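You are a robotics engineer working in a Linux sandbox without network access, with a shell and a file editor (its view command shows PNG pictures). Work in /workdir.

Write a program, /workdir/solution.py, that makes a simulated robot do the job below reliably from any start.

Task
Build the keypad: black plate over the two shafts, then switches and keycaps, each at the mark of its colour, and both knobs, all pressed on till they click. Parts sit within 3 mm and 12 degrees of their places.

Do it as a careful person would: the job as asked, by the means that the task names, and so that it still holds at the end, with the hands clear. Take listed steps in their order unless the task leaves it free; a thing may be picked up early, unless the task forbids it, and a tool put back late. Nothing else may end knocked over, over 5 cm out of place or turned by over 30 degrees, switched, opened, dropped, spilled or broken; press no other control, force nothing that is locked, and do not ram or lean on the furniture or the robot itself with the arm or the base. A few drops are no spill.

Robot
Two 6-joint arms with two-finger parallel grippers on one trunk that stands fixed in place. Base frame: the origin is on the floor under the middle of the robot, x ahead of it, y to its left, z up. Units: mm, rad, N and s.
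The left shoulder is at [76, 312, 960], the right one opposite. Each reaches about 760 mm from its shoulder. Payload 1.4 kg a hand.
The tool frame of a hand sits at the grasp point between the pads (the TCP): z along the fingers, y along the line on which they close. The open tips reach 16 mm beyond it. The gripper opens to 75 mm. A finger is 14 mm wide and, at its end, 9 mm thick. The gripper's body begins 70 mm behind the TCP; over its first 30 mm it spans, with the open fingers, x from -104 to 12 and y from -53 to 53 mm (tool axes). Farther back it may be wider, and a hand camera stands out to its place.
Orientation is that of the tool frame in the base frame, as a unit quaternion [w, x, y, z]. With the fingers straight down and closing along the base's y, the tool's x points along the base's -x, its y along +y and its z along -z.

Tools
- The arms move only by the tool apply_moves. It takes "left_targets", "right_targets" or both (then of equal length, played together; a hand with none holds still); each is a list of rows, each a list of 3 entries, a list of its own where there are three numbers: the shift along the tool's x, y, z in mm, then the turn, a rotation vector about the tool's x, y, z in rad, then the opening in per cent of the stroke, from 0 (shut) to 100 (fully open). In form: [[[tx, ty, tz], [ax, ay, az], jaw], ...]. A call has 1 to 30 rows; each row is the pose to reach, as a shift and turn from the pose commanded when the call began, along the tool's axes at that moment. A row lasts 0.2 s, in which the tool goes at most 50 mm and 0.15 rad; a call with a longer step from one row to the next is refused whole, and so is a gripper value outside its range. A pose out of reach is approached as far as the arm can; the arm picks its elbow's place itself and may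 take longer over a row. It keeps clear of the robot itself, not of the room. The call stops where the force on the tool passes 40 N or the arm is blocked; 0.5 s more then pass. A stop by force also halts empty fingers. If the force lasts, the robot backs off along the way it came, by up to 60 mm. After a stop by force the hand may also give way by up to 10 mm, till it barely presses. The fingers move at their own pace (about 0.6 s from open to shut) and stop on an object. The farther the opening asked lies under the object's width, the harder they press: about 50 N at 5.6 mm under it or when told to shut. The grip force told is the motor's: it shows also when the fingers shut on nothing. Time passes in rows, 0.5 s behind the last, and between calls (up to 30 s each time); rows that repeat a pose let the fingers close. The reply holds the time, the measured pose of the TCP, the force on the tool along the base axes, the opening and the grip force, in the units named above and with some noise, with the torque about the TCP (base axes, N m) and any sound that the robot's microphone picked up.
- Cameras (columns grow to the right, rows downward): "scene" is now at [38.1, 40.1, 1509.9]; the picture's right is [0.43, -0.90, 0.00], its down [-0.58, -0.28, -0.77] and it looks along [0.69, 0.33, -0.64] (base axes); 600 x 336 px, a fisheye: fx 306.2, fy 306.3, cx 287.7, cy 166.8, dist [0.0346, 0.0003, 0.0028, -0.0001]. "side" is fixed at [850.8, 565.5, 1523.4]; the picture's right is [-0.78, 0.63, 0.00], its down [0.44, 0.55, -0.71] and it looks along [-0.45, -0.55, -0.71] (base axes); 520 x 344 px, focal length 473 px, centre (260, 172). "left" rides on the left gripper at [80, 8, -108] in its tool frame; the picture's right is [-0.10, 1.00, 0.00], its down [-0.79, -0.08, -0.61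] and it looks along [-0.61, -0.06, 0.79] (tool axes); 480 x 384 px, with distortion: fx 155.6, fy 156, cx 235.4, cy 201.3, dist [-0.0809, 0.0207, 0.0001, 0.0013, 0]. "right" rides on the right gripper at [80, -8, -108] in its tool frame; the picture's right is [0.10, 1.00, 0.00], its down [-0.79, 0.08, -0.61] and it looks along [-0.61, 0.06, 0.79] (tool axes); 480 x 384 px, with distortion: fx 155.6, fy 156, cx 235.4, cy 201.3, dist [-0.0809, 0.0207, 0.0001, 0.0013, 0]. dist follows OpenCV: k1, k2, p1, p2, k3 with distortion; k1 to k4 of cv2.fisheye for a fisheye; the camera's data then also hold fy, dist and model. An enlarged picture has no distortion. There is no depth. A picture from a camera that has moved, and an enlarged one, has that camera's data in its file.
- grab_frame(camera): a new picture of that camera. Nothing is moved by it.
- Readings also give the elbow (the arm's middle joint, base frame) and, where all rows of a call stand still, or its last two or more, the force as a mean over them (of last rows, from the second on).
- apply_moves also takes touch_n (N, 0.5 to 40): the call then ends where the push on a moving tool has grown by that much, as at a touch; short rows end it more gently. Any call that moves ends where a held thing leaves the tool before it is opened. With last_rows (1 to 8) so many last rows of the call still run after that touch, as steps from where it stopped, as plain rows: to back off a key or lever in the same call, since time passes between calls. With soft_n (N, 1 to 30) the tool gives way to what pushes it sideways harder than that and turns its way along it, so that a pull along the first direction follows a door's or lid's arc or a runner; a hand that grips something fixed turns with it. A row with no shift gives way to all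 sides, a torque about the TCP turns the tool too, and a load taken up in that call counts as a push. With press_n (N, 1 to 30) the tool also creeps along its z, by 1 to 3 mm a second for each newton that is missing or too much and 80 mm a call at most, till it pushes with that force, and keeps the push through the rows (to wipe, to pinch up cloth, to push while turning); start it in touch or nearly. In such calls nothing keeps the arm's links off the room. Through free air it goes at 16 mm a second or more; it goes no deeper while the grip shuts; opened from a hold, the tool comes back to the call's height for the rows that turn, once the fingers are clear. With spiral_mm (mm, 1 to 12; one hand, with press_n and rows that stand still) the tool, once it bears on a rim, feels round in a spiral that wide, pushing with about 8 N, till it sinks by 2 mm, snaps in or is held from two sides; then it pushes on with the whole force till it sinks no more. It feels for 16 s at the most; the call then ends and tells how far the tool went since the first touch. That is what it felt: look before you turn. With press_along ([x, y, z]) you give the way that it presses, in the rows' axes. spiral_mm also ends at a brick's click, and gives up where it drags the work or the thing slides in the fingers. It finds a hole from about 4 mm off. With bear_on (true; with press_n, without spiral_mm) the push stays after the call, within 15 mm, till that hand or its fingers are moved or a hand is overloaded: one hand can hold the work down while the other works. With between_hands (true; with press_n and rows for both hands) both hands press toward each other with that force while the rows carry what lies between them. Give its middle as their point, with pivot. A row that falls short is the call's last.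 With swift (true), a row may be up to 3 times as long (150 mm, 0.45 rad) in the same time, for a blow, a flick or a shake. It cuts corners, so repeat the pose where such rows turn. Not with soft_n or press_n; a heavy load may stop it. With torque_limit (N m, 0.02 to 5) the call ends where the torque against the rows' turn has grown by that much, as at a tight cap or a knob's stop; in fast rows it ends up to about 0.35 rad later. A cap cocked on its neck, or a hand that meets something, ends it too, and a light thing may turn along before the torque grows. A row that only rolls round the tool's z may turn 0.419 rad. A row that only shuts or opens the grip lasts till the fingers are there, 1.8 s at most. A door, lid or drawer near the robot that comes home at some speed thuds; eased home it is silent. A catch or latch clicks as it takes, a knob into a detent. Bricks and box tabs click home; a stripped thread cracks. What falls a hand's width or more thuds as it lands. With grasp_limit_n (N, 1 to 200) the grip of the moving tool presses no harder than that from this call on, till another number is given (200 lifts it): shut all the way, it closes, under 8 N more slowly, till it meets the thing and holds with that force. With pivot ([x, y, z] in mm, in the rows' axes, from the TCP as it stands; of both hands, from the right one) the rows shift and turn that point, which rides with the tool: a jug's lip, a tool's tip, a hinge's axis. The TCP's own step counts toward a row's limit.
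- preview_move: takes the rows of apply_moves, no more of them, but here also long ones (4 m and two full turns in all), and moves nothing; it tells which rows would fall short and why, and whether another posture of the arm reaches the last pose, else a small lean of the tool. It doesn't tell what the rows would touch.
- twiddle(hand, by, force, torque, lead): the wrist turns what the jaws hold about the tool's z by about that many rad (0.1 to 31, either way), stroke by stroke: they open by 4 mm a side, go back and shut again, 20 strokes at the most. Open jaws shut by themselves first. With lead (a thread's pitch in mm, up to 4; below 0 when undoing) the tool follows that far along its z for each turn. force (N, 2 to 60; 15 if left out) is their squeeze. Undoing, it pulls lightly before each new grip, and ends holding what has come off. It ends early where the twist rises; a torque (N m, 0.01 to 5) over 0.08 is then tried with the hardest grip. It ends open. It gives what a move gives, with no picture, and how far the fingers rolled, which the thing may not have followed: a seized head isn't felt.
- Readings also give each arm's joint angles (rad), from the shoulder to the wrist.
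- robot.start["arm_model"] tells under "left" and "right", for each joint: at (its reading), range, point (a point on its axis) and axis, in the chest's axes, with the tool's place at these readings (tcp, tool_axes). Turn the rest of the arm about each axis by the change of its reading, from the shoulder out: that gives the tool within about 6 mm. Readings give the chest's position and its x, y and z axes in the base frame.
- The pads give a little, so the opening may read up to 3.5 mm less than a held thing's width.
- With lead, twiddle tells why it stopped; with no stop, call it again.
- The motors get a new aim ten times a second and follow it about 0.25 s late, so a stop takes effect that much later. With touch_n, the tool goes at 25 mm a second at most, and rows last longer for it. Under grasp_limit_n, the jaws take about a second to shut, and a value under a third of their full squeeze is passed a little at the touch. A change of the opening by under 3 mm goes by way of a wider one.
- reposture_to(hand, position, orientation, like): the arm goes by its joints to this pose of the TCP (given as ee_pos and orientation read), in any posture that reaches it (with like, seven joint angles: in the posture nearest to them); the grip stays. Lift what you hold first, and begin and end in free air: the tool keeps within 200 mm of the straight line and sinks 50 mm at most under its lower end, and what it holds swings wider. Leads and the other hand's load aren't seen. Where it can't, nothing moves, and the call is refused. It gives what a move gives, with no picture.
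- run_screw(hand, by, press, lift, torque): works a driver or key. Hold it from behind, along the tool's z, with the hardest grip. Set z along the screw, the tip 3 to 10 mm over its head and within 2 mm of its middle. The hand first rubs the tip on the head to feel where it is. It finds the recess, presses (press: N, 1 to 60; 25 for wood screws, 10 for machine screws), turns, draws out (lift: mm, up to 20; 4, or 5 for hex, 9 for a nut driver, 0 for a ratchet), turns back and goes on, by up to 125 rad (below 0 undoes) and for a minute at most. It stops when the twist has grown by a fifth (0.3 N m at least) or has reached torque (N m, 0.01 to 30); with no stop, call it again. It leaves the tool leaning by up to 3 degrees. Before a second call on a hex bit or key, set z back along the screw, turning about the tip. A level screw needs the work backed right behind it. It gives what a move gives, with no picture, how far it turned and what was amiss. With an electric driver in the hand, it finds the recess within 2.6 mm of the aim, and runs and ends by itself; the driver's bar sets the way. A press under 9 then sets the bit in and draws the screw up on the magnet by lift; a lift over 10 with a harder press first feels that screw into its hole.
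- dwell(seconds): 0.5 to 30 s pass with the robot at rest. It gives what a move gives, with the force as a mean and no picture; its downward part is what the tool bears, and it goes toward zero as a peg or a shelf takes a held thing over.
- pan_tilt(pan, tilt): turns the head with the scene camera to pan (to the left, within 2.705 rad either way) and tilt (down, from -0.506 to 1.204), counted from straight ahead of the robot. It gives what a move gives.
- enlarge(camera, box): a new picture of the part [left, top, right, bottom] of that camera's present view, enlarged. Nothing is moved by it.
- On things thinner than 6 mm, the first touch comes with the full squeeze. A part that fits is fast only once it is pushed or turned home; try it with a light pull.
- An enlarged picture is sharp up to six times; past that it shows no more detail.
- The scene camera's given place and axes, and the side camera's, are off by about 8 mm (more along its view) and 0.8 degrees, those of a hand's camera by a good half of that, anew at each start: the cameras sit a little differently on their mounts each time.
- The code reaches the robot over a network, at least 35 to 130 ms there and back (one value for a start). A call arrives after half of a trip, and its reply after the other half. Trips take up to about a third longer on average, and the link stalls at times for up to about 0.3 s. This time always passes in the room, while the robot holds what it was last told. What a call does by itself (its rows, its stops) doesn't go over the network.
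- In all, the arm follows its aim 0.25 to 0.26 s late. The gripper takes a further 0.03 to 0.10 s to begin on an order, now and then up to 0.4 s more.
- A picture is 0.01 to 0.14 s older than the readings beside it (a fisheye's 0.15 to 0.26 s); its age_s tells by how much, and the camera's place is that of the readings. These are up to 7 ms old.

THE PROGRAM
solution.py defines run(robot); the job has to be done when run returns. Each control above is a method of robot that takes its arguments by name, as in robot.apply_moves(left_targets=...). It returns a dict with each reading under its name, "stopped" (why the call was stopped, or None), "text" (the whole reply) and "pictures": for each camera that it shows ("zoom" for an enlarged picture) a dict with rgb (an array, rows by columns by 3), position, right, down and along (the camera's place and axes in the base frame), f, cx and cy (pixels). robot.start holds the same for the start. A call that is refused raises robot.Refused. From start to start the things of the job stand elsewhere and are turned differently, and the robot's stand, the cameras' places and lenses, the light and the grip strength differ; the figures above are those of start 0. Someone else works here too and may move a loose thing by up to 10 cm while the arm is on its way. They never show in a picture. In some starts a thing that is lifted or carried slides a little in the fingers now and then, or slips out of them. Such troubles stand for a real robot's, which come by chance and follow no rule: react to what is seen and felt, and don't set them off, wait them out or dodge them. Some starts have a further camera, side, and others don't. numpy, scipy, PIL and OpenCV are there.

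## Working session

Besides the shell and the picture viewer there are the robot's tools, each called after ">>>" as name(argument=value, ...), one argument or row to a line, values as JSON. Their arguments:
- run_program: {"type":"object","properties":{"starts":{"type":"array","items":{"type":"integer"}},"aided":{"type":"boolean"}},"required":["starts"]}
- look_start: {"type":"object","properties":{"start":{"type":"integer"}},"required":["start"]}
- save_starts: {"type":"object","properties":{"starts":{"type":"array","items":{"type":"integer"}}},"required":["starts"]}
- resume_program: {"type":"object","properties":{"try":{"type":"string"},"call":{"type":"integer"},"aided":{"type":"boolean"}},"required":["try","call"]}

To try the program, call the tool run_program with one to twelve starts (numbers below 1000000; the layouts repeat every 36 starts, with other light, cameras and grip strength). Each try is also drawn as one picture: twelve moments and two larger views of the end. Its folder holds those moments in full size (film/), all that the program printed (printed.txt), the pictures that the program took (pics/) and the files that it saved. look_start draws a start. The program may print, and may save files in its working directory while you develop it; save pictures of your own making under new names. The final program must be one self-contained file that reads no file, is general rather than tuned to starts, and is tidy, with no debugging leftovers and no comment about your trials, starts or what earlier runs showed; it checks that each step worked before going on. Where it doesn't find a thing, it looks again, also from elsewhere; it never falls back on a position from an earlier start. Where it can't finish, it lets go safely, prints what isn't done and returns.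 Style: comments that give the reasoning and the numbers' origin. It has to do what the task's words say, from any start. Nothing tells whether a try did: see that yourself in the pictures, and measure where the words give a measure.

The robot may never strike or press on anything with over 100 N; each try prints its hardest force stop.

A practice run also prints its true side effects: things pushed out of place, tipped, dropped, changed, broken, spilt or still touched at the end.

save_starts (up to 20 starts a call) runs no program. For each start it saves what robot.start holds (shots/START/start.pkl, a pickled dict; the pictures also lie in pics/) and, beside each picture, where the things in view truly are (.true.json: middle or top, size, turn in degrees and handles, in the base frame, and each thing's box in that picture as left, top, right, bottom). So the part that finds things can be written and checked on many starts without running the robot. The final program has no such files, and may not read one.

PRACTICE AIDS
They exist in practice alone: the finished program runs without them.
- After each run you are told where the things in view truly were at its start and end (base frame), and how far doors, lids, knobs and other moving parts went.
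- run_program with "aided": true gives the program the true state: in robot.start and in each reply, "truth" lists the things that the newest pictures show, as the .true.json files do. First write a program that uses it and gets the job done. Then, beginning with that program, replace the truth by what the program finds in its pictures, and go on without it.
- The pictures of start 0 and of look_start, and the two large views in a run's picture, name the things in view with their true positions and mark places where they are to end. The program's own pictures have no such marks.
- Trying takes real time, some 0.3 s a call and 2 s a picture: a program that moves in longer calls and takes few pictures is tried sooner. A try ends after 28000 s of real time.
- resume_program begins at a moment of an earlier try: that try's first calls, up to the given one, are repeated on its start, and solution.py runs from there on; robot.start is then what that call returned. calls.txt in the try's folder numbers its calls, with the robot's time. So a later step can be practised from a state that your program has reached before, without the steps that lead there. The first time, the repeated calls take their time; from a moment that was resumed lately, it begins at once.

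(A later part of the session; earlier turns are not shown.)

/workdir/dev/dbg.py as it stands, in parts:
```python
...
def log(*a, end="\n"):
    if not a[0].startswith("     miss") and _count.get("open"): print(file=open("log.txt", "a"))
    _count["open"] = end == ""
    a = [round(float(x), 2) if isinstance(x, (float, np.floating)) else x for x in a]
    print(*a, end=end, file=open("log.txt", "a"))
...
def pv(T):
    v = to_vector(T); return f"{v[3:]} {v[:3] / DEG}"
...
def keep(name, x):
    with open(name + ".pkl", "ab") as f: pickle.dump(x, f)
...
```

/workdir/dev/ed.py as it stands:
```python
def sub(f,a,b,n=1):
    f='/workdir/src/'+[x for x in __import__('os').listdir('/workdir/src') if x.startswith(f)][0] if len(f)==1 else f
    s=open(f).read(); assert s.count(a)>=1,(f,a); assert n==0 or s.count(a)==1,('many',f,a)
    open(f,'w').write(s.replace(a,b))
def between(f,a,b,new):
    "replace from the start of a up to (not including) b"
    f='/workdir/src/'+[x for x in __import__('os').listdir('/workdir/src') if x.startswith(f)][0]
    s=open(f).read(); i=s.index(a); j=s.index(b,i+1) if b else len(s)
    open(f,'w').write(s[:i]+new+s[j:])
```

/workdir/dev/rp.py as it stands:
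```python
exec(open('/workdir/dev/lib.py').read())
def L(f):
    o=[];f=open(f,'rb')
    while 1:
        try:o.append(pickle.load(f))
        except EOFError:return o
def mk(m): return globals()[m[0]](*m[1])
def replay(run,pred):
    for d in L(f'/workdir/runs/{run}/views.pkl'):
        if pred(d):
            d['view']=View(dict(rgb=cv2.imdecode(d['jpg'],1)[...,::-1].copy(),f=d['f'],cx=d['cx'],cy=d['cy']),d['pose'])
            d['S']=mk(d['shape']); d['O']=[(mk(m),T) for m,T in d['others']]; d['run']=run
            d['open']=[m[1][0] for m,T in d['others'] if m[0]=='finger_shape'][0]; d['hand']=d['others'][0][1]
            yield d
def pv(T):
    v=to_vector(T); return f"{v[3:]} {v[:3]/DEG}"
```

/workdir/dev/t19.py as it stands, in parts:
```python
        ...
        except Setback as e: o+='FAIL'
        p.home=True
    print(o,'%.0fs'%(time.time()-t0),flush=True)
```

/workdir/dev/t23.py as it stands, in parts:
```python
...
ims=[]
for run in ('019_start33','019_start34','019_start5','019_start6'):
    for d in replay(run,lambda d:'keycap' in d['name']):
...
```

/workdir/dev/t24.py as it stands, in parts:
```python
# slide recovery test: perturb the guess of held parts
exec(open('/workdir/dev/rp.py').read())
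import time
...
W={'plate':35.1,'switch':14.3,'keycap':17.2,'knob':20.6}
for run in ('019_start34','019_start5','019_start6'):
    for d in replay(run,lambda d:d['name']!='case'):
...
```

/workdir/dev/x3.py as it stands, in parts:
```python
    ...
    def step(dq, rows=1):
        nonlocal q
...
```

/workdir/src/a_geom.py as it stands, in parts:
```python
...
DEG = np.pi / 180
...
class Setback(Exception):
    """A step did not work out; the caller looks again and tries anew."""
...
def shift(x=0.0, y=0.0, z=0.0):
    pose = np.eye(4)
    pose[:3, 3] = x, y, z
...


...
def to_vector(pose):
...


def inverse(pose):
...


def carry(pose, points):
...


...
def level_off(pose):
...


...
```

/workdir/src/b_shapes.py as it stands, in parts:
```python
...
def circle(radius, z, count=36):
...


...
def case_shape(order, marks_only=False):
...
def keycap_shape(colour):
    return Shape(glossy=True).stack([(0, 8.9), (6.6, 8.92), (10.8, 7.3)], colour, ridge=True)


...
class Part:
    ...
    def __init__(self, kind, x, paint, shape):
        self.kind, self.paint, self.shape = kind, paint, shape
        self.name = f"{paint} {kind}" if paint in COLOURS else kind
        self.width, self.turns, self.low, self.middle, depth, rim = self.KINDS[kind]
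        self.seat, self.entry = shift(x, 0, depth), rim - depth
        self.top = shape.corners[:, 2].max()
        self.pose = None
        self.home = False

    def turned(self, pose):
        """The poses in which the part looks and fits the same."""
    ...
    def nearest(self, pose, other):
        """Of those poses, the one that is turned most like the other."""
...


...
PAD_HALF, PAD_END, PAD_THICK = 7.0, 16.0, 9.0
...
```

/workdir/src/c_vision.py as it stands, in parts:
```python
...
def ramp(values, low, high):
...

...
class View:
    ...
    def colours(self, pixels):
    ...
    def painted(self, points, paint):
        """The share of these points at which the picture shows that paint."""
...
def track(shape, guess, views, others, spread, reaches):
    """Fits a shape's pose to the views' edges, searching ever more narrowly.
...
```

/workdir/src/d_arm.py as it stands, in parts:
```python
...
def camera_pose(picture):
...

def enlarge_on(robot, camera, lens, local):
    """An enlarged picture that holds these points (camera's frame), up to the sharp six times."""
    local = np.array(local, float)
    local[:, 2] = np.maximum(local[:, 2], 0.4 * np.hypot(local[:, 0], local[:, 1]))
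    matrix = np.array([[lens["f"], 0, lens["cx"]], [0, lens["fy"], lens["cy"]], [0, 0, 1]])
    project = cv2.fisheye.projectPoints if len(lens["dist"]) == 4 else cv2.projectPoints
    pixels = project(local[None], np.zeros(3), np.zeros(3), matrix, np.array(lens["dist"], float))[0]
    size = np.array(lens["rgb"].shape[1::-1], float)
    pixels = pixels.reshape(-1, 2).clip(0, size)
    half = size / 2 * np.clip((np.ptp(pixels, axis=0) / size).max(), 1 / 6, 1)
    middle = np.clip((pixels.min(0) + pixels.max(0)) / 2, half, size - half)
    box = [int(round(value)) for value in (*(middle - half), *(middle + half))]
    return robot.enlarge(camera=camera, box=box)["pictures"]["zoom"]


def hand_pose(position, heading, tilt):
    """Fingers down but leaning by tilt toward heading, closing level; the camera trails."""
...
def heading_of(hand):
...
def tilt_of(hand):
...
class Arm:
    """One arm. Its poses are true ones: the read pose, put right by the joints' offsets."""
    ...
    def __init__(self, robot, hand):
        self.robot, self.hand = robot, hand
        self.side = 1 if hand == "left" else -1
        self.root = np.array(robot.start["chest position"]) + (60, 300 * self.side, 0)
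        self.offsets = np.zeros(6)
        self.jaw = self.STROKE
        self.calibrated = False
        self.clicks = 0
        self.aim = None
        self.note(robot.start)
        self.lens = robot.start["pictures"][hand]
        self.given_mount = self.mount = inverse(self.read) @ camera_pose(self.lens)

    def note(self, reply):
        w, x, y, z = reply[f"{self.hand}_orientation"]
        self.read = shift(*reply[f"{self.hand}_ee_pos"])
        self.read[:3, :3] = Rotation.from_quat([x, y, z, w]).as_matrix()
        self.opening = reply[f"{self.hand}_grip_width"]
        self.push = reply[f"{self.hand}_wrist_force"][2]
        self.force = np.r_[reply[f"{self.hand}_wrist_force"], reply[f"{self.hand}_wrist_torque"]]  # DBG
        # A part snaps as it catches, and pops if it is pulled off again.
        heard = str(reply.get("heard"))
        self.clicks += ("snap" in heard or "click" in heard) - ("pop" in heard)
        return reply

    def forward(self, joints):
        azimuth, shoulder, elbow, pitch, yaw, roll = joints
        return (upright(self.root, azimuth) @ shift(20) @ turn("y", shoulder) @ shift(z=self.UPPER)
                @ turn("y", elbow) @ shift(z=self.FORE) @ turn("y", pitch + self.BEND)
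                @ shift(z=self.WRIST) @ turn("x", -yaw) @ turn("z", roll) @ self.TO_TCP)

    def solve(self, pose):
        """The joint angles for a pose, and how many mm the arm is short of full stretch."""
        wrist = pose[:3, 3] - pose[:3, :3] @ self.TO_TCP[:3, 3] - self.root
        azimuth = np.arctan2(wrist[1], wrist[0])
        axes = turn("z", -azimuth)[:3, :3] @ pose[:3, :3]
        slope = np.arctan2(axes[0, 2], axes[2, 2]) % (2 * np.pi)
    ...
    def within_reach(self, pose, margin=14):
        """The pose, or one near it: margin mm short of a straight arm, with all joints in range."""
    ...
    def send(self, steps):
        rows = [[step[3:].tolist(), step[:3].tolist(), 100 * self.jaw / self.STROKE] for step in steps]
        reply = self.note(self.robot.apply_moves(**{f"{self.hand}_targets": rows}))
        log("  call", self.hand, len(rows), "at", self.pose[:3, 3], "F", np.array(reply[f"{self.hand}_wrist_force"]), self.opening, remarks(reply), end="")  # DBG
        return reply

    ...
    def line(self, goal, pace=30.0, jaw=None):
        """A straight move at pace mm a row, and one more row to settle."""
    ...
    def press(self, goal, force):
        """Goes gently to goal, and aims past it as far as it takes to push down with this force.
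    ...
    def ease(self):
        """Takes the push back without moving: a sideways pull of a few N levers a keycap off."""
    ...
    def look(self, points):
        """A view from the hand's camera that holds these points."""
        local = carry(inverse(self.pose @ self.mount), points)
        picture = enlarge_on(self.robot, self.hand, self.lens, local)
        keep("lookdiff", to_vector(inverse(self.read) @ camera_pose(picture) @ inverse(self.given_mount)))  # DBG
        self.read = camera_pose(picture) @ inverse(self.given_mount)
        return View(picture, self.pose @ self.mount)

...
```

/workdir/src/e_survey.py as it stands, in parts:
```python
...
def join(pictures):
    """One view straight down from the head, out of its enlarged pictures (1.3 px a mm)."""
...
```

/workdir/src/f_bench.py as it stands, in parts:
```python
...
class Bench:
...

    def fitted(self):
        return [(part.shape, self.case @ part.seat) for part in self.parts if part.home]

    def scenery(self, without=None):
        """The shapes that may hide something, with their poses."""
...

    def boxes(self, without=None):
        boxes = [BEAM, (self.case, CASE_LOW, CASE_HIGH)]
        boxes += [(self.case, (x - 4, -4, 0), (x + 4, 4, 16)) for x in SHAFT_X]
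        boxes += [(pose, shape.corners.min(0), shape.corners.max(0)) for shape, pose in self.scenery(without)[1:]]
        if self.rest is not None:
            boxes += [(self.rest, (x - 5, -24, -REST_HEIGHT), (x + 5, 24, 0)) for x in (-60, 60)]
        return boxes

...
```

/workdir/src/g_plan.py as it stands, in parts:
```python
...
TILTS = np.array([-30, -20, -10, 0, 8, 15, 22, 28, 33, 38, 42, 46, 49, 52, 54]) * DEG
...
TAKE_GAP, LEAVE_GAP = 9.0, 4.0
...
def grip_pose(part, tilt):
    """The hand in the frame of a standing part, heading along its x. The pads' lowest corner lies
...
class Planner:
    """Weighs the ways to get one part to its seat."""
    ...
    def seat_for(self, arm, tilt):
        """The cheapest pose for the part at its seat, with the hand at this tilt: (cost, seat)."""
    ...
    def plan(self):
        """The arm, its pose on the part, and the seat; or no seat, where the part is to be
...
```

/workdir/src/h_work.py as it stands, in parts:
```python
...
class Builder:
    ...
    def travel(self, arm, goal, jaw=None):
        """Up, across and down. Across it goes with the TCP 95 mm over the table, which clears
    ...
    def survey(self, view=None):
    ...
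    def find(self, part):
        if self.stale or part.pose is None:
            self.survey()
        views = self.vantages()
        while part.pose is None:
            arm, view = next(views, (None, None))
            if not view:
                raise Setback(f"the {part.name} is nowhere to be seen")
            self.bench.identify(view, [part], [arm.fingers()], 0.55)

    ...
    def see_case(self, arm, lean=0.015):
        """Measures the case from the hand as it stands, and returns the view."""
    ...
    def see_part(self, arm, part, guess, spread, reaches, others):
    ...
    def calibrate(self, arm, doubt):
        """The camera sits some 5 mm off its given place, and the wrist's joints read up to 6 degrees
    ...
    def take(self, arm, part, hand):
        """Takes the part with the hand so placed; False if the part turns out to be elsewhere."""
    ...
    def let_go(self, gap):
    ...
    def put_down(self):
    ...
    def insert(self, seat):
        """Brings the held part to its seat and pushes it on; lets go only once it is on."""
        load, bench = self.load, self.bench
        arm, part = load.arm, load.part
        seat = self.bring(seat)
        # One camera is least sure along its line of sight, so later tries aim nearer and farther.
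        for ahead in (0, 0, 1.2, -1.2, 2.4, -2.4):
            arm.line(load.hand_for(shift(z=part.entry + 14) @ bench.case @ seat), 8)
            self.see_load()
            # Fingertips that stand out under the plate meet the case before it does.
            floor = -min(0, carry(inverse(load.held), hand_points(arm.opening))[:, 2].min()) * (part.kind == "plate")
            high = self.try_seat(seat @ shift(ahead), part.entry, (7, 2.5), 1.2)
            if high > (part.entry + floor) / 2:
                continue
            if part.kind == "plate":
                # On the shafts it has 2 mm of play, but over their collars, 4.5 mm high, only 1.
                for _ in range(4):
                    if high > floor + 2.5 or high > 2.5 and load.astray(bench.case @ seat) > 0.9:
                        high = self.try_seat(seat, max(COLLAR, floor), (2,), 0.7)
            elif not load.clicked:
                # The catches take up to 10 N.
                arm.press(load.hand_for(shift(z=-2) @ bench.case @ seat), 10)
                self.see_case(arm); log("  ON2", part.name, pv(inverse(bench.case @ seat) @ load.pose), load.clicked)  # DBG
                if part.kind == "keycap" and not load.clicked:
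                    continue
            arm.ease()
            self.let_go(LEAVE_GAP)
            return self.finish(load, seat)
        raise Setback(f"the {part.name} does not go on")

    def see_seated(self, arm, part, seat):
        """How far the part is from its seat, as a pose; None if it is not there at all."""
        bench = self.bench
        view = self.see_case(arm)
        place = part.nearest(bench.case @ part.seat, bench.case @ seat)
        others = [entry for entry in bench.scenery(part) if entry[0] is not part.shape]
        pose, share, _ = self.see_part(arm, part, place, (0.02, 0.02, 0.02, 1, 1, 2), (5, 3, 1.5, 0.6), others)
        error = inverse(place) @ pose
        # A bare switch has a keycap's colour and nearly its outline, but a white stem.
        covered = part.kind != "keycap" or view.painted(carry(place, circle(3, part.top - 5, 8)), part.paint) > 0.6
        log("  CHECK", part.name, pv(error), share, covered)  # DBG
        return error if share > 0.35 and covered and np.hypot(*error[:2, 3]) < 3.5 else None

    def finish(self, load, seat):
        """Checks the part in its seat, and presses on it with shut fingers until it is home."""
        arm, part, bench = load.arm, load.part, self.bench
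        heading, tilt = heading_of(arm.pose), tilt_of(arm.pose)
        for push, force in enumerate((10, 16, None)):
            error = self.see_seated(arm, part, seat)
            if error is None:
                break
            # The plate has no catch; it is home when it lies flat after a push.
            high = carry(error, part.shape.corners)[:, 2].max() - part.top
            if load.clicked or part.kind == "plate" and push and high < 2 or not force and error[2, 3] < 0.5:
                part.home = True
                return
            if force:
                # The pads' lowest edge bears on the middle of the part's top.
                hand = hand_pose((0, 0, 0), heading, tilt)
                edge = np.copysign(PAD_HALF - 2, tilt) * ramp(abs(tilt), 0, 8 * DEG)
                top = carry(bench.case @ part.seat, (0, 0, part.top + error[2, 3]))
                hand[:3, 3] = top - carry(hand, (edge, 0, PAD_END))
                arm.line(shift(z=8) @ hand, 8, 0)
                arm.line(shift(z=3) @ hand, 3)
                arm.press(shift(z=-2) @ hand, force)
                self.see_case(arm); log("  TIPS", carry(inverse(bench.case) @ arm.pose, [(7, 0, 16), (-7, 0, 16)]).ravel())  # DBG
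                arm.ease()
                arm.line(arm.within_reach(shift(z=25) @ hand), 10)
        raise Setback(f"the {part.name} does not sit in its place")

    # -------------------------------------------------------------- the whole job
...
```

```bash
cd /workdir && grep -ho "'heard': '[^']*'" runs/01[6-9]*/log.txt | sort | uniq -c; python3 - <<'E'
exec(open('dev/ed.py').read())
sub('d','''def enlarge_on(robot, camera, lens, local):
    """An enlarged picture that holds these points (camera's frame), up to the sharp six times."""''','''def box_round(lens, local):
    """The box of a hand camera's picture that holds these points (camera's frame), up to the
    sharp six times enlarged."""''')
sub('d','''    project = cv2.fisheye.projectPoints if len(lens["dist"]) == 4 else cv2.projectPoints
    pixels = project(local[None]''','''    pixels = cv2.projectPoints(local[None]''')
sub('d','''    box = [int(round(value)) for value in (*(middle - half), *(middle + half))]
    return robot.enlarge(camera=camera, box=box)["pictures"]["zoom"]
''','''    return [int(round(value)) for value in (*(middle - half), *(middle + half))]
''')
sub('d','''        # A part snaps as it catches, and pops if it is pulled off again.
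        heard = str(reply.get("heard"))
        self.clicks += ("snap" in heard or "click" in heard) - ("pop" in heard)
        return reply
''','''        return reply

    def call(self, control, **arguments):
        try:
            reply = control(**arguments)
        except self.robot.Refused as refusal:
            raise Setback(f"a call was refused: {refusal}") from refusal
        # A part snaps as it catches, and pops if it is pulled off again.
        heard = str(reply.get("heard"))
        self.clicks += heard.count("snap") + heard.count("click") - heard.count("pop")
        if reply.get("heard") and "pictures" in reply and "zoom" in (reply["pictures"] or {}): log("HEARD in look", heard)  # DBG
        return reply
''')
sub('d','''self.note(self.robot.apply_moves(**{f"{self.hand}_targets": rows}))''','''self.note(self.call(self.robot.apply_moves, **{f"{self.hand}_targets": rows}))''')
sub('d','''        picture = enlarge_on(self.robot, self.hand, self.lens, local)
        keep("lookdiff", to_vector(inverse(self.read) @ camera_pose(picture) @ inverse(self.given_mount)))  # DBG
''','''        picture = self.call(self.robot.enlarge, camera=self.hand, box=box_round(self.lens, local))["pictures"]["zoom"]
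        # The arm has gone on settling since its last reply.
''')
sub('b','''        self.pose = None
        self.home = False
''','''        self.pose = None
        # Whether it was let go in its seat, was heard to catch there, and was then seen to be home.
        self.placed = self.clicked = self.home = False
''')
sub('h','''            arm.ease()
            self.let_go(LEAVE_GAP)
            return self.finish(load, seat)
        raise Setback(f"the {part.name} does not go on")
''','''            return self.leave(seat)
        raise Setback(f"the {part.name} does not go on")

    def leave(self, seat):
        arm, part = self.load.arm, self.load.part
        arm.ease()
        part.placed, part.clicked = True, self.load.clicked
        self.let_go(LEAVE_GAP)
        self.finish(arm, part, seat)
''')
between('h','''    def see_seated''',None,'''    def see_seated(self, arm, part, seat):
        """How far the part is from its seat, as a pose; None if it is not there at all."""
        bench = self.bench
        view = self.see_case(arm)
        place = part.nearest(bench.case @ part.seat, bench.case @ seat)
        others = [entry for entry in bench.scenery(part) if entry[0] is not part.shape]
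        pose, share, _ = self.see_part(arm, part, place, (0.02, 0.02, 0.02, 1, 1, 2), (5, 3, 1.5, 0.6), others)
        error = inverse(place) @ pose
        # A bare switch has a keycap's colour and nearly its outline, but a white stem.
        bare = part.kind == "keycap" and view.painted(carry(place, circle(1.5, 2.5, 8)), "white") > 0.6
        log("  CHECK", part.name, pv(error), share, bare)  # DBG
        return error if share > 0.45 and not bare and np.hypot(*error[:2, 3]) < 3.5 else None

    def finish(self, arm, part, seat):
        """Checks the part in its seat, and presses on it with shut fingers until it is home."""
        heading, tilt = heading_of(arm.pose), tilt_of(arm.pose)
        for push, force in enumerate((10, 16, None)):
            error = self.see_seated(arm, part, seat)
            if error is None:
                part.placed, part.pose = False, None
                break
            # The plate has no catch; it is home when it lies flat after a push.
            high = carry(error, part.shape.corners)[:, 2].max() - part.top
            if part.clicked or part.kind == "plate" and push and high < 2 or not force and error[2, 3] < 0.5:
                part.home = True
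                return
            if force:
                # The pads' lowest edge bears on the middle of the part's top.
                hand = hand_pose((0, 0, 0), heading, tilt)
                edge = np.copysign(PAD_HALF - 2, tilt) * ramp(abs(tilt), 0, 8 * DEG)
                top = carry(self.bench.case @ part.seat, (0, 0, part.top + error[2, 3]))
                hand[:3, 3] = top - carry(hand, (edge, 0, PAD_END))
                clicks = arm.clicks
                arm.line(shift(z=8) @ hand, 8, 0)
                arm.line(shift(z=3) @ hand, 3)
                arm.press(shift(z=-2) @ hand, force)
                arm.ease()
                arm.line(arm.within_reach(shift(z=25) @ hand), 10)
                part.clicked = arm.clicks > clicks
        raise Setback(f"the {part.name} does not sit in its place")

    def revisit(self, part):
        """Goes back to a part that was let go in its seat, to check it and press it home."""
        planner = Planner(self.bench, [arm for arm in self.arms if arm.calibrated], part, self.failures)
        arm, tilt = min(itertools.product(planner.arms, TILTS),
                        key=lambda option: planner.seat_for(*option)[0])
        seat = planner.seat_for(arm, tilt)[1]
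        if seat is None:
            raise Setback("the case is out of reach")
        self.travel(arm, shift(z=30) @ self.bench.case @ seat @ grip_pose(part, tilt), part.width + LEAVE_GAP)
        self.finish(arm, part, seat)

    # -------------------------------------------------------------- the whole job

    def fit(self, part):
        if self.stale:
            self.survey()
        if part.placed:
            return self.revisit(part)
        self.find(part)
        for _ in range(8):
            arm, hand, seat = Planner(self.bench, self.arms, part, self.failures).plan()
            if not arm.calibrated:
                self.calibrate(arm, 5)
                continue
            try:
                if not self.take(arm, part, hand):
                    continue
                if seat is not None:
                    return self.insert(seat)
                self.put_down()
            except Setback:
                self.failures.append((arm, hand))
                raise
        raise Setback(f"the {part.name} does not come within reach")

    def recover(self):
        """Empties a hand that a setback has left holding something."""
        load = self.load
        if not load:
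            return
        if load.lost:
            self.load = None
        elif load.clicked:
            self.leave(load.part.seat)
        else:
            self.survey()
            self.put_down()

    def ready(self, part):
        """Whether what lies under the part is on."""
        if part.kind == "keycap":
            return any(other.home for other in self.bench.parts if other.name == f"{part.paint} switch")
        return part.kind == "plate" or self.bench.plate.home

    def attempt(self, step, *arguments):
        """Runs a step; after a setback, the table has to be looked at anew."""
        try:
            step(*arguments)
            return True
        except Setback as setback:
            log("SETBACK", str(setback))  # DBG
            print(f"Setback: {setback}.")
            self.stale = True
            return False

    def fit_all(self):
        for part in self.bench.parts:
            for _ in range(5):
                if all(self.attempt(self.recover) for _ in range(1)) and not part.home and self.ready(part):
                    self.attempt(self.fit, part)

    def inspect(self):
        """Looks at each keycap and knob once more. If a pop has been heard, all get another push,
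        which goes through to the switches."""
        parts = [part for part in self.bench.parts if part.home and part.kind in ("keycap", "knob")]
        caught = sum(arm.clicks for arm in self.arms) >= sum(part.clicked for part in self.bench.parts)
        if not caught:
            self.arms[0].clicks += sum(part.clicked for part in self.bench.parts) - sum(arm.clicks for arm in self.arms)
        for part in parts:
            part.home, part.clicked = False, part.clicked and caught
            self.attempt(self.fit, part)

    def build(self):
        if any(self.attempt(self.begin) for _ in range(3)):
            self.fit_all()
            self.inspect()
            self.fit_all()

    def wind_up(self):
        """Leaves the hands empty and clear of the work, and tells what is not done."""
        if not any(self.attempt(self.recover) for _ in range(3)) and self.load:
            self.attempt(self.let_go, TAKE_GAP)
        for arm in self.arms:
            any(self.attempt(self.park, arm) for _ in range(2))
        left = [part.name for part in self.bench.parts if not part.home] if self.bench else ["all of the keypad"]
        print(f"Not done: {', '.join(left)}." if left else "The keypad is built.")


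def run(robot):
    builder = Builder(robot)
    builder.build()
    builder.wind_up()
''')
sub('h','''                if all(self.attempt(self.recover) for _ in range(1)) and not part.home''','''                if self.attempt(self.recover) and not part.home''')
sub('h','''        if self.stale or part.pose is None:
            self.survey()
        views''','''        views''')
sub('h','''        if self.stale:
            self.survey()
        if part.placed:''','''        if self.stale or part.pose is None and not part.placed:
            self.survey()
        if part.placed:''')
E
grep -n "\.home" src/f_bench.py src/h_work.py src/g_plan.py
```

```text
      4 'heard': 'pop'
     96 'heard': 'snap'
src/f_bench.py:32:        return [(part.shape, self.case @ part.seat) for part in self.parts if part.home]
src/f_bench.py:37:                 if not part.home and part.pose is not None and part is not without]
src/f_bench.py:75:        taken += [carry(self.case @ other.seat, (0, 0, other.middle)) for other in self.parts if other.home]
src/f_bench.py:101:                    other.home or other.pose is None or distance(other.pose, pose) > 13 for other in self.parts):
src/f_bench.py:104:        if self.rest is None and self.plate.pose is not None and not self.plate.home:
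src/h_work.py:140:        loose = [part for part in bench.parts if not part.home and not (self.load and self.load.part is part)]
src/h_work.py:491:                part.home = True
src/h_work.py:559:            return any(other.home for other in self.bench.parts if other.name == f"{part.paint} switch")
src/h_work.py:560:        return part.kind == "plate" or self.bench.plate.home
src/h_work.py:576:                if self.attempt(self.recover) and not part.home and self.ready(part):
src/h_work.py:582:        parts = [part for part in self.bench.parts if part.home and part.kind in ("keycap", "knob")]
src/h_work.py:587:            part.home, part.clicked = False, part.clicked and caught
src/h_work.py:602:        left = [part.name for part in self.bench.parts if not part.home] if self.bench else ["all of the keypad"]
```

```bash
cd /workdir && python3 - <<'E'
exec(open('dev/ed.py').read())
between('f','''    def fitted(self):''','''    def boxes''','''    def fitted(self, without=None):
        return [(part.shape, self.case @ part.seat) for part in self.parts if part.placed and part is not without]

    def scenery(self, without=None):
        """The shapes that may hide something, with their poses."""
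        loose = [(part.shape, part.pose) for part in self.parts
                 if not part.placed and part.pose is not None and part is not without]
        return [(case_shape(self.order), self.case), *self.fitted(without), *loose]

''')
sub('f','if other.home]','if other.placed]')
sub('f','other.home or other.pose','other.placed or other.pose')
sub('f','not self.plate.home','not self.plate.placed')
sub('h','loose = [part for part in bench.parts if not part.home and','loose = [part for part in bench.parts if not part.placed and')
sub('h','''        others = [entry for entry in bench.scenery(part) if entry[0] is not part.shape]
        pose, share, _ = self.see_part(arm, part, place, (0.02, 0.02, 0.02, 1, 1, 2), (5, 3, 1.5, 0.6), others)''','''        pose, share, _ = self.see_part(arm, part, place, (0.02, 0.02, 0.02, 1, 1, 2), (5, 3, 1.5, 0.6),
                                       bench.scenery(part))''')
sub('h','''            if part.clicked or part.kind == "plate" and push and high < 2 or not force and error[2, 3] < 0.5:''','''            if part.clicked or push >= (1 if part.kind == "plate" else 2) and high < 2:''')
sub('h','''            # The plate has no catch; it is home when it lies flat after a push.''','''            # The plate has no catch: it is home when it lies flat after a push. So, after two,
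            # is a part whose click went unheard.''')
sub('h','self.failures.append((arm, hand))','self.failures.append((arm, arm.pose))')
sub('d','self.clicks = 0','self.clicks = self.pops = 0')
sub('d','''        self.clicks += heard.count("snap") + heard.count("click") - heard.count("pop")''','''        self.pops += heard.count("pop")
        self.clicks += heard.count("snap") + heard.count("click") - heard.count("pop")''')
between('h','''    def revisit''','''    # -------------------------------------------------------------- the whole job''','''    def visit(self, part, height):
        """Brings an empty hand over a part's seat. Gives the arm and the seat as it faces it."""
        planner = Planner(self.bench, [arm for arm in self.arms if arm.calibrated], part, self.failures)
        arm, tilt = min(itertools.product(planner.arms, TILTS), key=lambda option: planner.best_seat(*option)[0])
        seat = planner.best_seat(arm, tilt)[1]
        if seat is None:
            raise Setback("the case is out of reach")
        self.travel(arm, shift(z=height) @ self.bench.case @ level_off(seat) @ grip_pose(part, tilt), Arm.STROKE)
        return arm, seat

''')
sub('h','''            return self.revisit(part)''','''            arm, seat = self.visit(part, 40)
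            return self.finish(arm, part, seat)''')
between('h','''    def inspect''','''    def wind_up''','''    def inspect(self):
        """Looks at the keycaps and knobs once more. If anything has ever popped off, all of them
        are to get another push, which goes through to the switches."""
        parts = [part for part in self.bench.parts if part.home and part.kind in ("keycap", "knob")]
        arm, _ = self.visit(self.bench.plate, 75)
        for part in parts:
            if any(arm.pops for arm in self.arms) or self.see_seated(arm, part, part.seat) is None:
                part.home = part.clicked = False

    def build(self):
        if any(self.attempt(self.begin) for _ in range(3)):
            self.fit_all()
            if not self.load and not self.attempt(self.inspect) and self.attempt(self.survey):
                self.attempt(self.inspect)
            self.fit_all()

''')
E
cat > dev/t25.py <<'E'
exec(open('/workdir/dev/rp.py').read())
for run in ('019_start33','019_start34','019_start5','019_start6'):
    chk=[]; lines=open(f'runs/{run}/log.txt').read().splitlines()
    for a,b in zip(lines,lines[1:]):
        if 'CHECK' in b and ('switch' in b or 'keycap' in b): chk.append(int(a.split()[-1]))
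    for d in replay(run,lambda d:d['n'] in chk):
        v,O,g=d['view'],d['O'],d['guess']; col,kind=d['name'].split()
        if kind=='switch': O=O+[(d['S'],g)]; g=g@shift(z=17)
        T,sh=track(keycap_shape(col),g,[v],O,(0.02, 0.02, 0.02, 1, 1, 2), (5, 3, 1.5, 0.6))
        pts=carry(g,circle(1.5,2.5,8)); c=v.colours(v.pixels(pts)).mean(0)
        print(run[9:],d['name'],'%.2f'%sh,(inverse(g)@T)[:3,3].round(1),'paint',v.painted(pts,col),'pale',v.painted(pts,'pale'),'old',v.painted(carry(g,circle(3,5.8,8)),col),c.round())
E
python3 dev/t25.py | sed -e 's/  */ /g'
```

```text
33 red switch 0.41 [-1. -0.9 -5.5] paint 0.0 pale 1.0 old 0.0 [217. 187. 142.]
33 yellow switch 0.22 [0. 0.1 2.5] paint 0.0 pale 1.0 old 0.25 [188. 159. 114.]
33 green switch 0.21 [-0.1 -0.5 -1.4] paint 0.0 pale 1.0 old 0.0 [183. 157. 115.]
33 blue switch 0.39 [-1.5 -4.8 -0.1] paint 0.0 pale 1.0 old 0.0 [176. 150. 108.]
33 yellow keycap 0.83 [-1.3 -0.3 1.3] paint 1.0 pale 0.0 old 1.0 [156. 112. 14.]
33 green keycap 0.89 [-0.9 -0.2 0.9] paint 1.0 pale 0.0 old 1.0 [45. 92. 38.]
33 blue keycap 0.83 [-0.7 -0.2 1. ] paint 1.0 pale 0.0 old 1.0 [44. 60. 90.]
33 red keycap 0.80 [-0.9 -0.3 0.6] paint 1.0 pale 0.0 old 1.0 [113. 28. 17.]
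34 red switch 0.36 [0.6 1.9 1.4] paint 0.0 pale 1.0 old 0.0 [171. 141. 108.]
34 yellow switch 0.37 [ 0.7 -0.1 -0.6] paint 0.0 pale 1.0 old 0.25 [232. 195. 156.]
34 green switch 0.36 [1.3 1.7 1.5] paint 0.0 pale 1.0 old 0.25 [141. 111. 78.]
34 blue switch 0.28 [0.5 2.3 1.5] paint 0.0 pale 1.0 old 0.0 [149. 119. 86.]
34 red keycap 0.91 [-1.1 0. 1.8] paint 1.0 pale 0.0 old 1.0 [200. 61. 43.]
34 yellow keycap 1.00 [-0.7 0.2 1.3] paint 1.0 pale 0.0 old 1.0 [248. 185. 32.]
34 green keycap 0.51 [ 1.2 -0.3 -0.8] paint 1.0 pale 0.0 old 1.0 [41. 75. 30.]
5 red switch 0.22 [0.5 1.8 4.1] paint 0.0 pale 1.0 old 0.0 [108. 92. 69.]
5 yellow switch 0.25 [0. 1.3 3.1] paint 0.0 pale 1.0 old 0.25 [120. 104. 79.]
5 green switch 0.27 [-0. -2.3 -2. ] paint 0.0 pale 1.0 old 0.0 [127. 106. 80.]
5 green switch 0.31 [-0.1 -0.8 -2.4] paint 0.0 pale 1.0 old 0.0 [188. 161. 126.]
5 blue switch 0.39 [-0.3 -1.8 0.5] paint 0.0 pale 1.0 old 0.0 [147. 129. 102.]
5 red keycap 0.87 [-1.2 -0.2 1.2] paint 1.0 pale 0.0 old 1.0 [134. 35. 23.]
5 yellow keycap 0.91 [-1.1 -0.2 1.3] paint 1.0 pale 0.0 old 1.0 [195. 137. 17.]
5 green keycap 0.80 [-0.7 -0.1 1.1] paint 1.0 pale 0.0 old 1.0 [45. 94. 39.]
5 blue keycap 0.73 [-0.9 -0.3 1.2] paint 1.0 pale 0.0 old 1.0 [ 45. 66. 107.]
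6 red switch 0.12 [0.5 0.5 1.1] paint 0.0 pale 1.0 old 0.0 [203. 164. 121.]
6 yellow switch 0.42 [ 0.9 2.2 -0.2] paint 0.0 pale 0.5 old 0.0 [173. 137. 95.]
6 green switch 0.12 [ 0.5 0.8 -0.3] paint 0.0 pale 0.625 old 0.0 [183. 146. 101.]
6 blue switch 0.31 [-0.8 -4.6 -1.5] paint 0.0 pale 1.0 old 0.0 [186. 150. 111.]
6 blue switch 0.26 [-0.1 -1.5 -0.6] paint 0.0 pale 0.875 old 0.0 [182. 146. 103.]
6 yellow keycap 0.93 [-0.6 -0.1 1.2] paint 1.0 pale 0.0 old 1.0 [201. 133. 20.]
6 green keycap 0.84 [ 0.5 -0.5 0. ] paint 1.0 pale 0.0 old 1.0 [62. 99. 42.]
```

```bash
cd /workdir && python3 - <<'E'
exec(open('dev/ed.py').read())
sub('h','''        bare = part.kind == "keycap" and view.painted(carry(place, circle(1.5, 2.5, 8)), "white") > 0.6
''','''        stem = carry(place, circle(1.5, 2.5, 8))
        bare = part.kind == "keycap" and view.painted(stem, "pale") > view.painted(stem, part.paint)
''')
sub('h','return error if share > 0.45 and','return error if share > 0.35 and')
sub('b','[(0, 8.9), (6.6, 8.92), (10.8, 7.3)]','[(0, 8.97), (6.6, 9.0), (10.9, 7.35)]')
sub('/workdir/dev/t19.py','p.home=True','p.home=p.placed=True')
E
(python3 dev/t18.py 2>&1 | cut -c1-250 > /tmp/t18.txt &) ; python3 dev/t19.py 0 2 9 10 11 12 13 14 19 23 24 25 26 27 29 ; cat /tmp/t18.txt
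```

```text
 0  pl:L0 sw:L22| sw:L22| sw:L28| sw:L28| ke:L28|(3) ke:L22|(5) ke:R15>L28|(6) ke:L28|(7) kn:R38>L22 kn:L28 28s
 2  pl:L8(18) sw:L15 sw:L15 sw:L15 sw:L15 ke:L0 ke:L15 ke:L15 ke:L15 kn:L15 kn:L15 5s
 9  pl:L15 sw:L22| sw:L15 sw:L15 sw:L15 ke:R0 ke:R15 ke:R0 ke:R-10(4) kn:R15 kn:R15 10s
10  pl:R15 sw:L42>R15| sw:L54>R15 sw:L28| sw:L28| ke:R15 ke:R15 ke:R15 ke:R22 kn:R15 kn:R28 7s
11  pl:R15 sw:L33|(4) sw:R22 sw:L28>R15 sw:L28|(3) ke:R22 ke:R15 ke:R-20>R15 ke:R15 kn:R22 kn:R15 19s
12  pl:R15 sw:L46>R22 sw:L28| sw:R15 sw:L22| ke:R22 ke:R15 ke:L-10>R15 ke:R15 kn:R28 kn:R15 16s
13  pl:L15 sw:L15| sw:L15 sw:L-10(7)>L15 sw:L15 ke:L15 ke:L15 ke:L0(3) ke:L15 kn:L15 kn:L15 6s
14  pl:R22 sw:L28>R28 sw:L49>R22 sw:L22>R15 sw:L22>R15 ke:R28 ke:R22 ke:R15 ke:R15 kn:R33(3) kn:R15 28s
19  pl:R22 sw:L33|(3) sw:L54(4)>R22 sw:L28| sw:L28| ke:R28 ke:R22 ke:R22 ke:R15 kn:R33(4) kn:R15 15s
23  pl:R15 sw:R22| sw:L54(3)>R15 sw:L15| sw:L15| ke:R15 ke:R15 ke:R15 ke:R22 kn:R15 kn:R28 6s
24  pl:L15>L15>L15> sw:L28| sw:L28| sw:L33|(4) sw:L38|(6) ke:L28|(3) ke:L28|(7) ke:R15>L-30(8) ke:R33|(9) kn:R28>L22 kn:R38(5) 46s
25  pl:L22 sw:L15| sw:L22 sw:L22 sw:L28 ke:L15 ke:L22 ke:L28(3) ke:R22>L28 kn:R42>L15 kn:R28 21s
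26  pl:R15 sw:L46(3)>R22 sw:L42>R15 sw:L28| sw:L28| ke:R22 ke:R22 ke:R15 ke:R15 kn:R28 kn:R15 6s
27  pl:L28 sw:L15| sw:L28 sw:L28 sw:L28| ke:L22 ke:L28 ke:L28 ke:L33(4) kn:R22>L15 kn:R28 12s
29  pl:R15 sw:R22| sw:R28 sw:R28 sw:R15 ke:R15 ke:R15 ke:R-10(3) ke:R15 kn:R15 kn:R0(3) 5s
13 True [-10.19   0.39   5.35] -0.5 0.2 maxerr [2.61 2.39] 5.3s missing ['green key switch']
      sw 0.96/0.62 ke 0.75/0.56 sw 0.95/0.62 ke 0.85/0.39 ke 0.81/0.51 [X green switch 0.45 @411,-315] sw 0.95/0.64 [X blue keycap 0.56 @312,-270] ke 1.00/0.44 kn 1.00 kn 1.00 [X knob 0.37 @771,-65] [X knob 0.38 @838,720] pl 0.91
2 True [-10.45   2.37  -4.45] -0.1 0.8 maxerr [2.07 1.87] 4.9s missing ['black switch plate']
      ke 0.91/0.53 sw 0.87/0.73 sw 0.90/0.71 ke 0.80/0.55 sw 0.97/0.67 ke 1.00/0.45 [X green switch 0.36 @410,-318] [X green keycap 0.46 @861,733] sw 0.99/0.70 ke 0.88/0.43 [X blue keycap 0.57 @310,-272] kn 1.00 kn 1.00 [X knob 0.69 @537,-741] [X kno
115 True [10.74 -2.62 -7.87] -0.2 0.3 maxerr [4.09 3.54] 4.4s missing []
      ke 0.78/0.48 sw 0.74/0.56 [X red keycap 0.43 @856,-447] ke 0.80/0.51 sw 0.77/0.61 sw 0.93/0.64 ke 0.90/0.50 sw 0.97/0.58 [X blue keycap 0.53 @513,-627] ke 1.00/0.54 [X knob 0.39 @516,-557] kn 1.00 kn 1.00 pl 0.93
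153 True [  3.85  -5.9  -24.7 ] 1.0 1.2 maxerr [2.39 1.5 ] 4.6s missing []
      ke 0.89/0.46 sw 0.93/0.49 ke 0.86/0.51 sw 0.85/0.71 ke 0.91/0.46 sw 0.94/0.61 ke 0.77/0.53 sw 0.97/0.62 kn 1.00 kn 1.00 pl 0.91
190 True [-6.48 -0.02 -3.08] 0.5 0.3 maxerr [2.02 1.85] 5.0s missing []
      ke 0.78/0.55 sw 0.86/0.45 ke 0.78/0.48 sw 0.88/0.75 ke 0.95/0.41 sw 0.99/0.69 ke 0.93/0.51 sw 0.98/0.68 kn 1.00 kn 1.00 [X knob 0.45 @840,-477] pl 1.00
230 True [-3.68  6.88  8.44] 0.2 0.4 maxerr [4.05 1.16] 4.9s missing []
      ke 0.93/0.60 sw 0.83/0.54 [X yellow keycap 0.38 @87,-334] ke 0.81/0.46 sw 0.90/0.70 [X yellow switch 0.50 @842,-729] ke 0.94/0.47 sw 0.98/0.76 ke 1.00/0.43 sw 0.98/0.66 kn 1.00 kn 1.00 pl 0.88
271 True [-7.49 -1.83 -7.56] -0.6 0.4 maxerr [1.82 2.31] 4.3s missing []
      ke 0.99/0.48 sw 0.97/0.65 ke 0.94/0.41 sw 0.92/0.75 ke 0.99/0.45 sw 1.00/0.58 [X blue switch 0.46 @433,-749] ke 0.99/0.46 sw 0.94/0.72 kn 1.00 kn 1.00 pl 1.00
311 True [ -5.01   1.54 -13.53] -0.1 0.5 maxerr [3.43 3.95] 4.1s missing []
      ke 0.83/0.60 sw 0.83/0.53 ke 0.93/0.53 sw 0.95/0.71 [X yellow keycap 0.49 @866,-422] [X yellow keycap 0.42 @876,-26] ke 0.90/0.59 sw 0.94/0.64 ke 1.00/0.46 sw 0.93/0.60 kn 1.00 kn 1.00 [X knob 0.39 @485,-660] [X knob 0.36 @775,-376] [X knob 0.4
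349 True [ 4.68  0.48 -4.36] -0.5 0.2 maxerr [1.89 1.77] 4.6s missing []
      ke 0.74/0.51 sw 0.76/0.45 ke 0.82/0.53 sw 0.88/0.71 sw 0.98/0.46 ke 1.00/0.55 sw 0.93/0.52 [X blue keycap 0.54 @510,-622] ke 1.00/0.52 [X knob 0.35 @192,-116] kn 1.00 kn 1.00 pl 1.00
36 True [-10.77  -7.46   0.6 ] 0.1 0.3 maxerr [1.7  2.21] 4.0s missing []
      ke 0.86/0.57 sw 0.90/0.61 ke 0.70/0.48 sw 0.78/0.64 sw 0.89/0.49 ke 1.00/0.51 sw 0.97/0.61 ke 0.89/0.43 [X blue keycap 0.52 @556,-572] kn 1.00 [X knob 0.40 @558,-503] kn 1.00 [X knob 0.83 @859,291] pl 0.96
389 True [ -7.73  18.44 -11.99] 1.4 1.0 maxerr [3.99 1.27] 4.3s missing ['silver knob']
      ke 0.96/0.59 sw 0.92/0.58 ke 0.74/0.51 sw 0.89/0.69 [X yellow keycap 0.45 @882,163] ke 0.73/0.46 sw 0.92/0.53 ke 0.89/0.39 sw 1.00/0.51 [X knob 0.54 @256,-754] kn 1.00 [X knob 0.47 @703,-511] pl 0.96
431 True [-3.42 15.67 -4.06] -0.7 0.6 maxerr [2.68 2.8 ] 4.7s missing []
      ke 0.85/0.44 sw 0.73/0.57 [X red keycap 0.36 @695,-328] [X red switch 0.42 @801,-315] sw 0.95/0.63 ke 0.69/0.46 [X yellow switch 0.41 @574,728] [X yellow keycap 0.73 @677,737] [X yellow keycap 0.66 @743,737] [X yellow keycap 0.73 @805,737] ke 0
456 True [ 7.82 -7.46  3.46] 0.0 0.7 maxerr [2.58 2.22] 4.0s missing []
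      ke 1.00/0.49 sw 0.85/0.64 ke 0.77/0.45 sw 0.90/0.64 [X yellow keycap 0.45 @840,259] sw 0.90/0.67 ke 1.00/0.43 ke 0.98/0.43 sw 0.95/0.56 [X blue keycap 0.53 @564,-680] [X knob 0.37 @478,-259] [X knob 0.40 @565,-607] kn 1.00 kn 1.00 pl 0.96
74 True [-3.14 10.37 -7.18] -0.5 0.2 maxerr [2.7 2.2] 4.5s missing ['black switch plate']
      ke 0.97/0.39 sw 0.86/0.76 sw 0.87/0.70 ke 0.77/0.57 [X yellow keycap 0.46 @866,423] sw 0.94/0.62 ke 0.96/0.41 [X green switch 0.38 @410,-315] [X green keycap 0.36 @856,736] sw 0.98/0.68 ke 0.91/0.46 [X blue keycap 0.58 @311,-270] [X blue keycap
```

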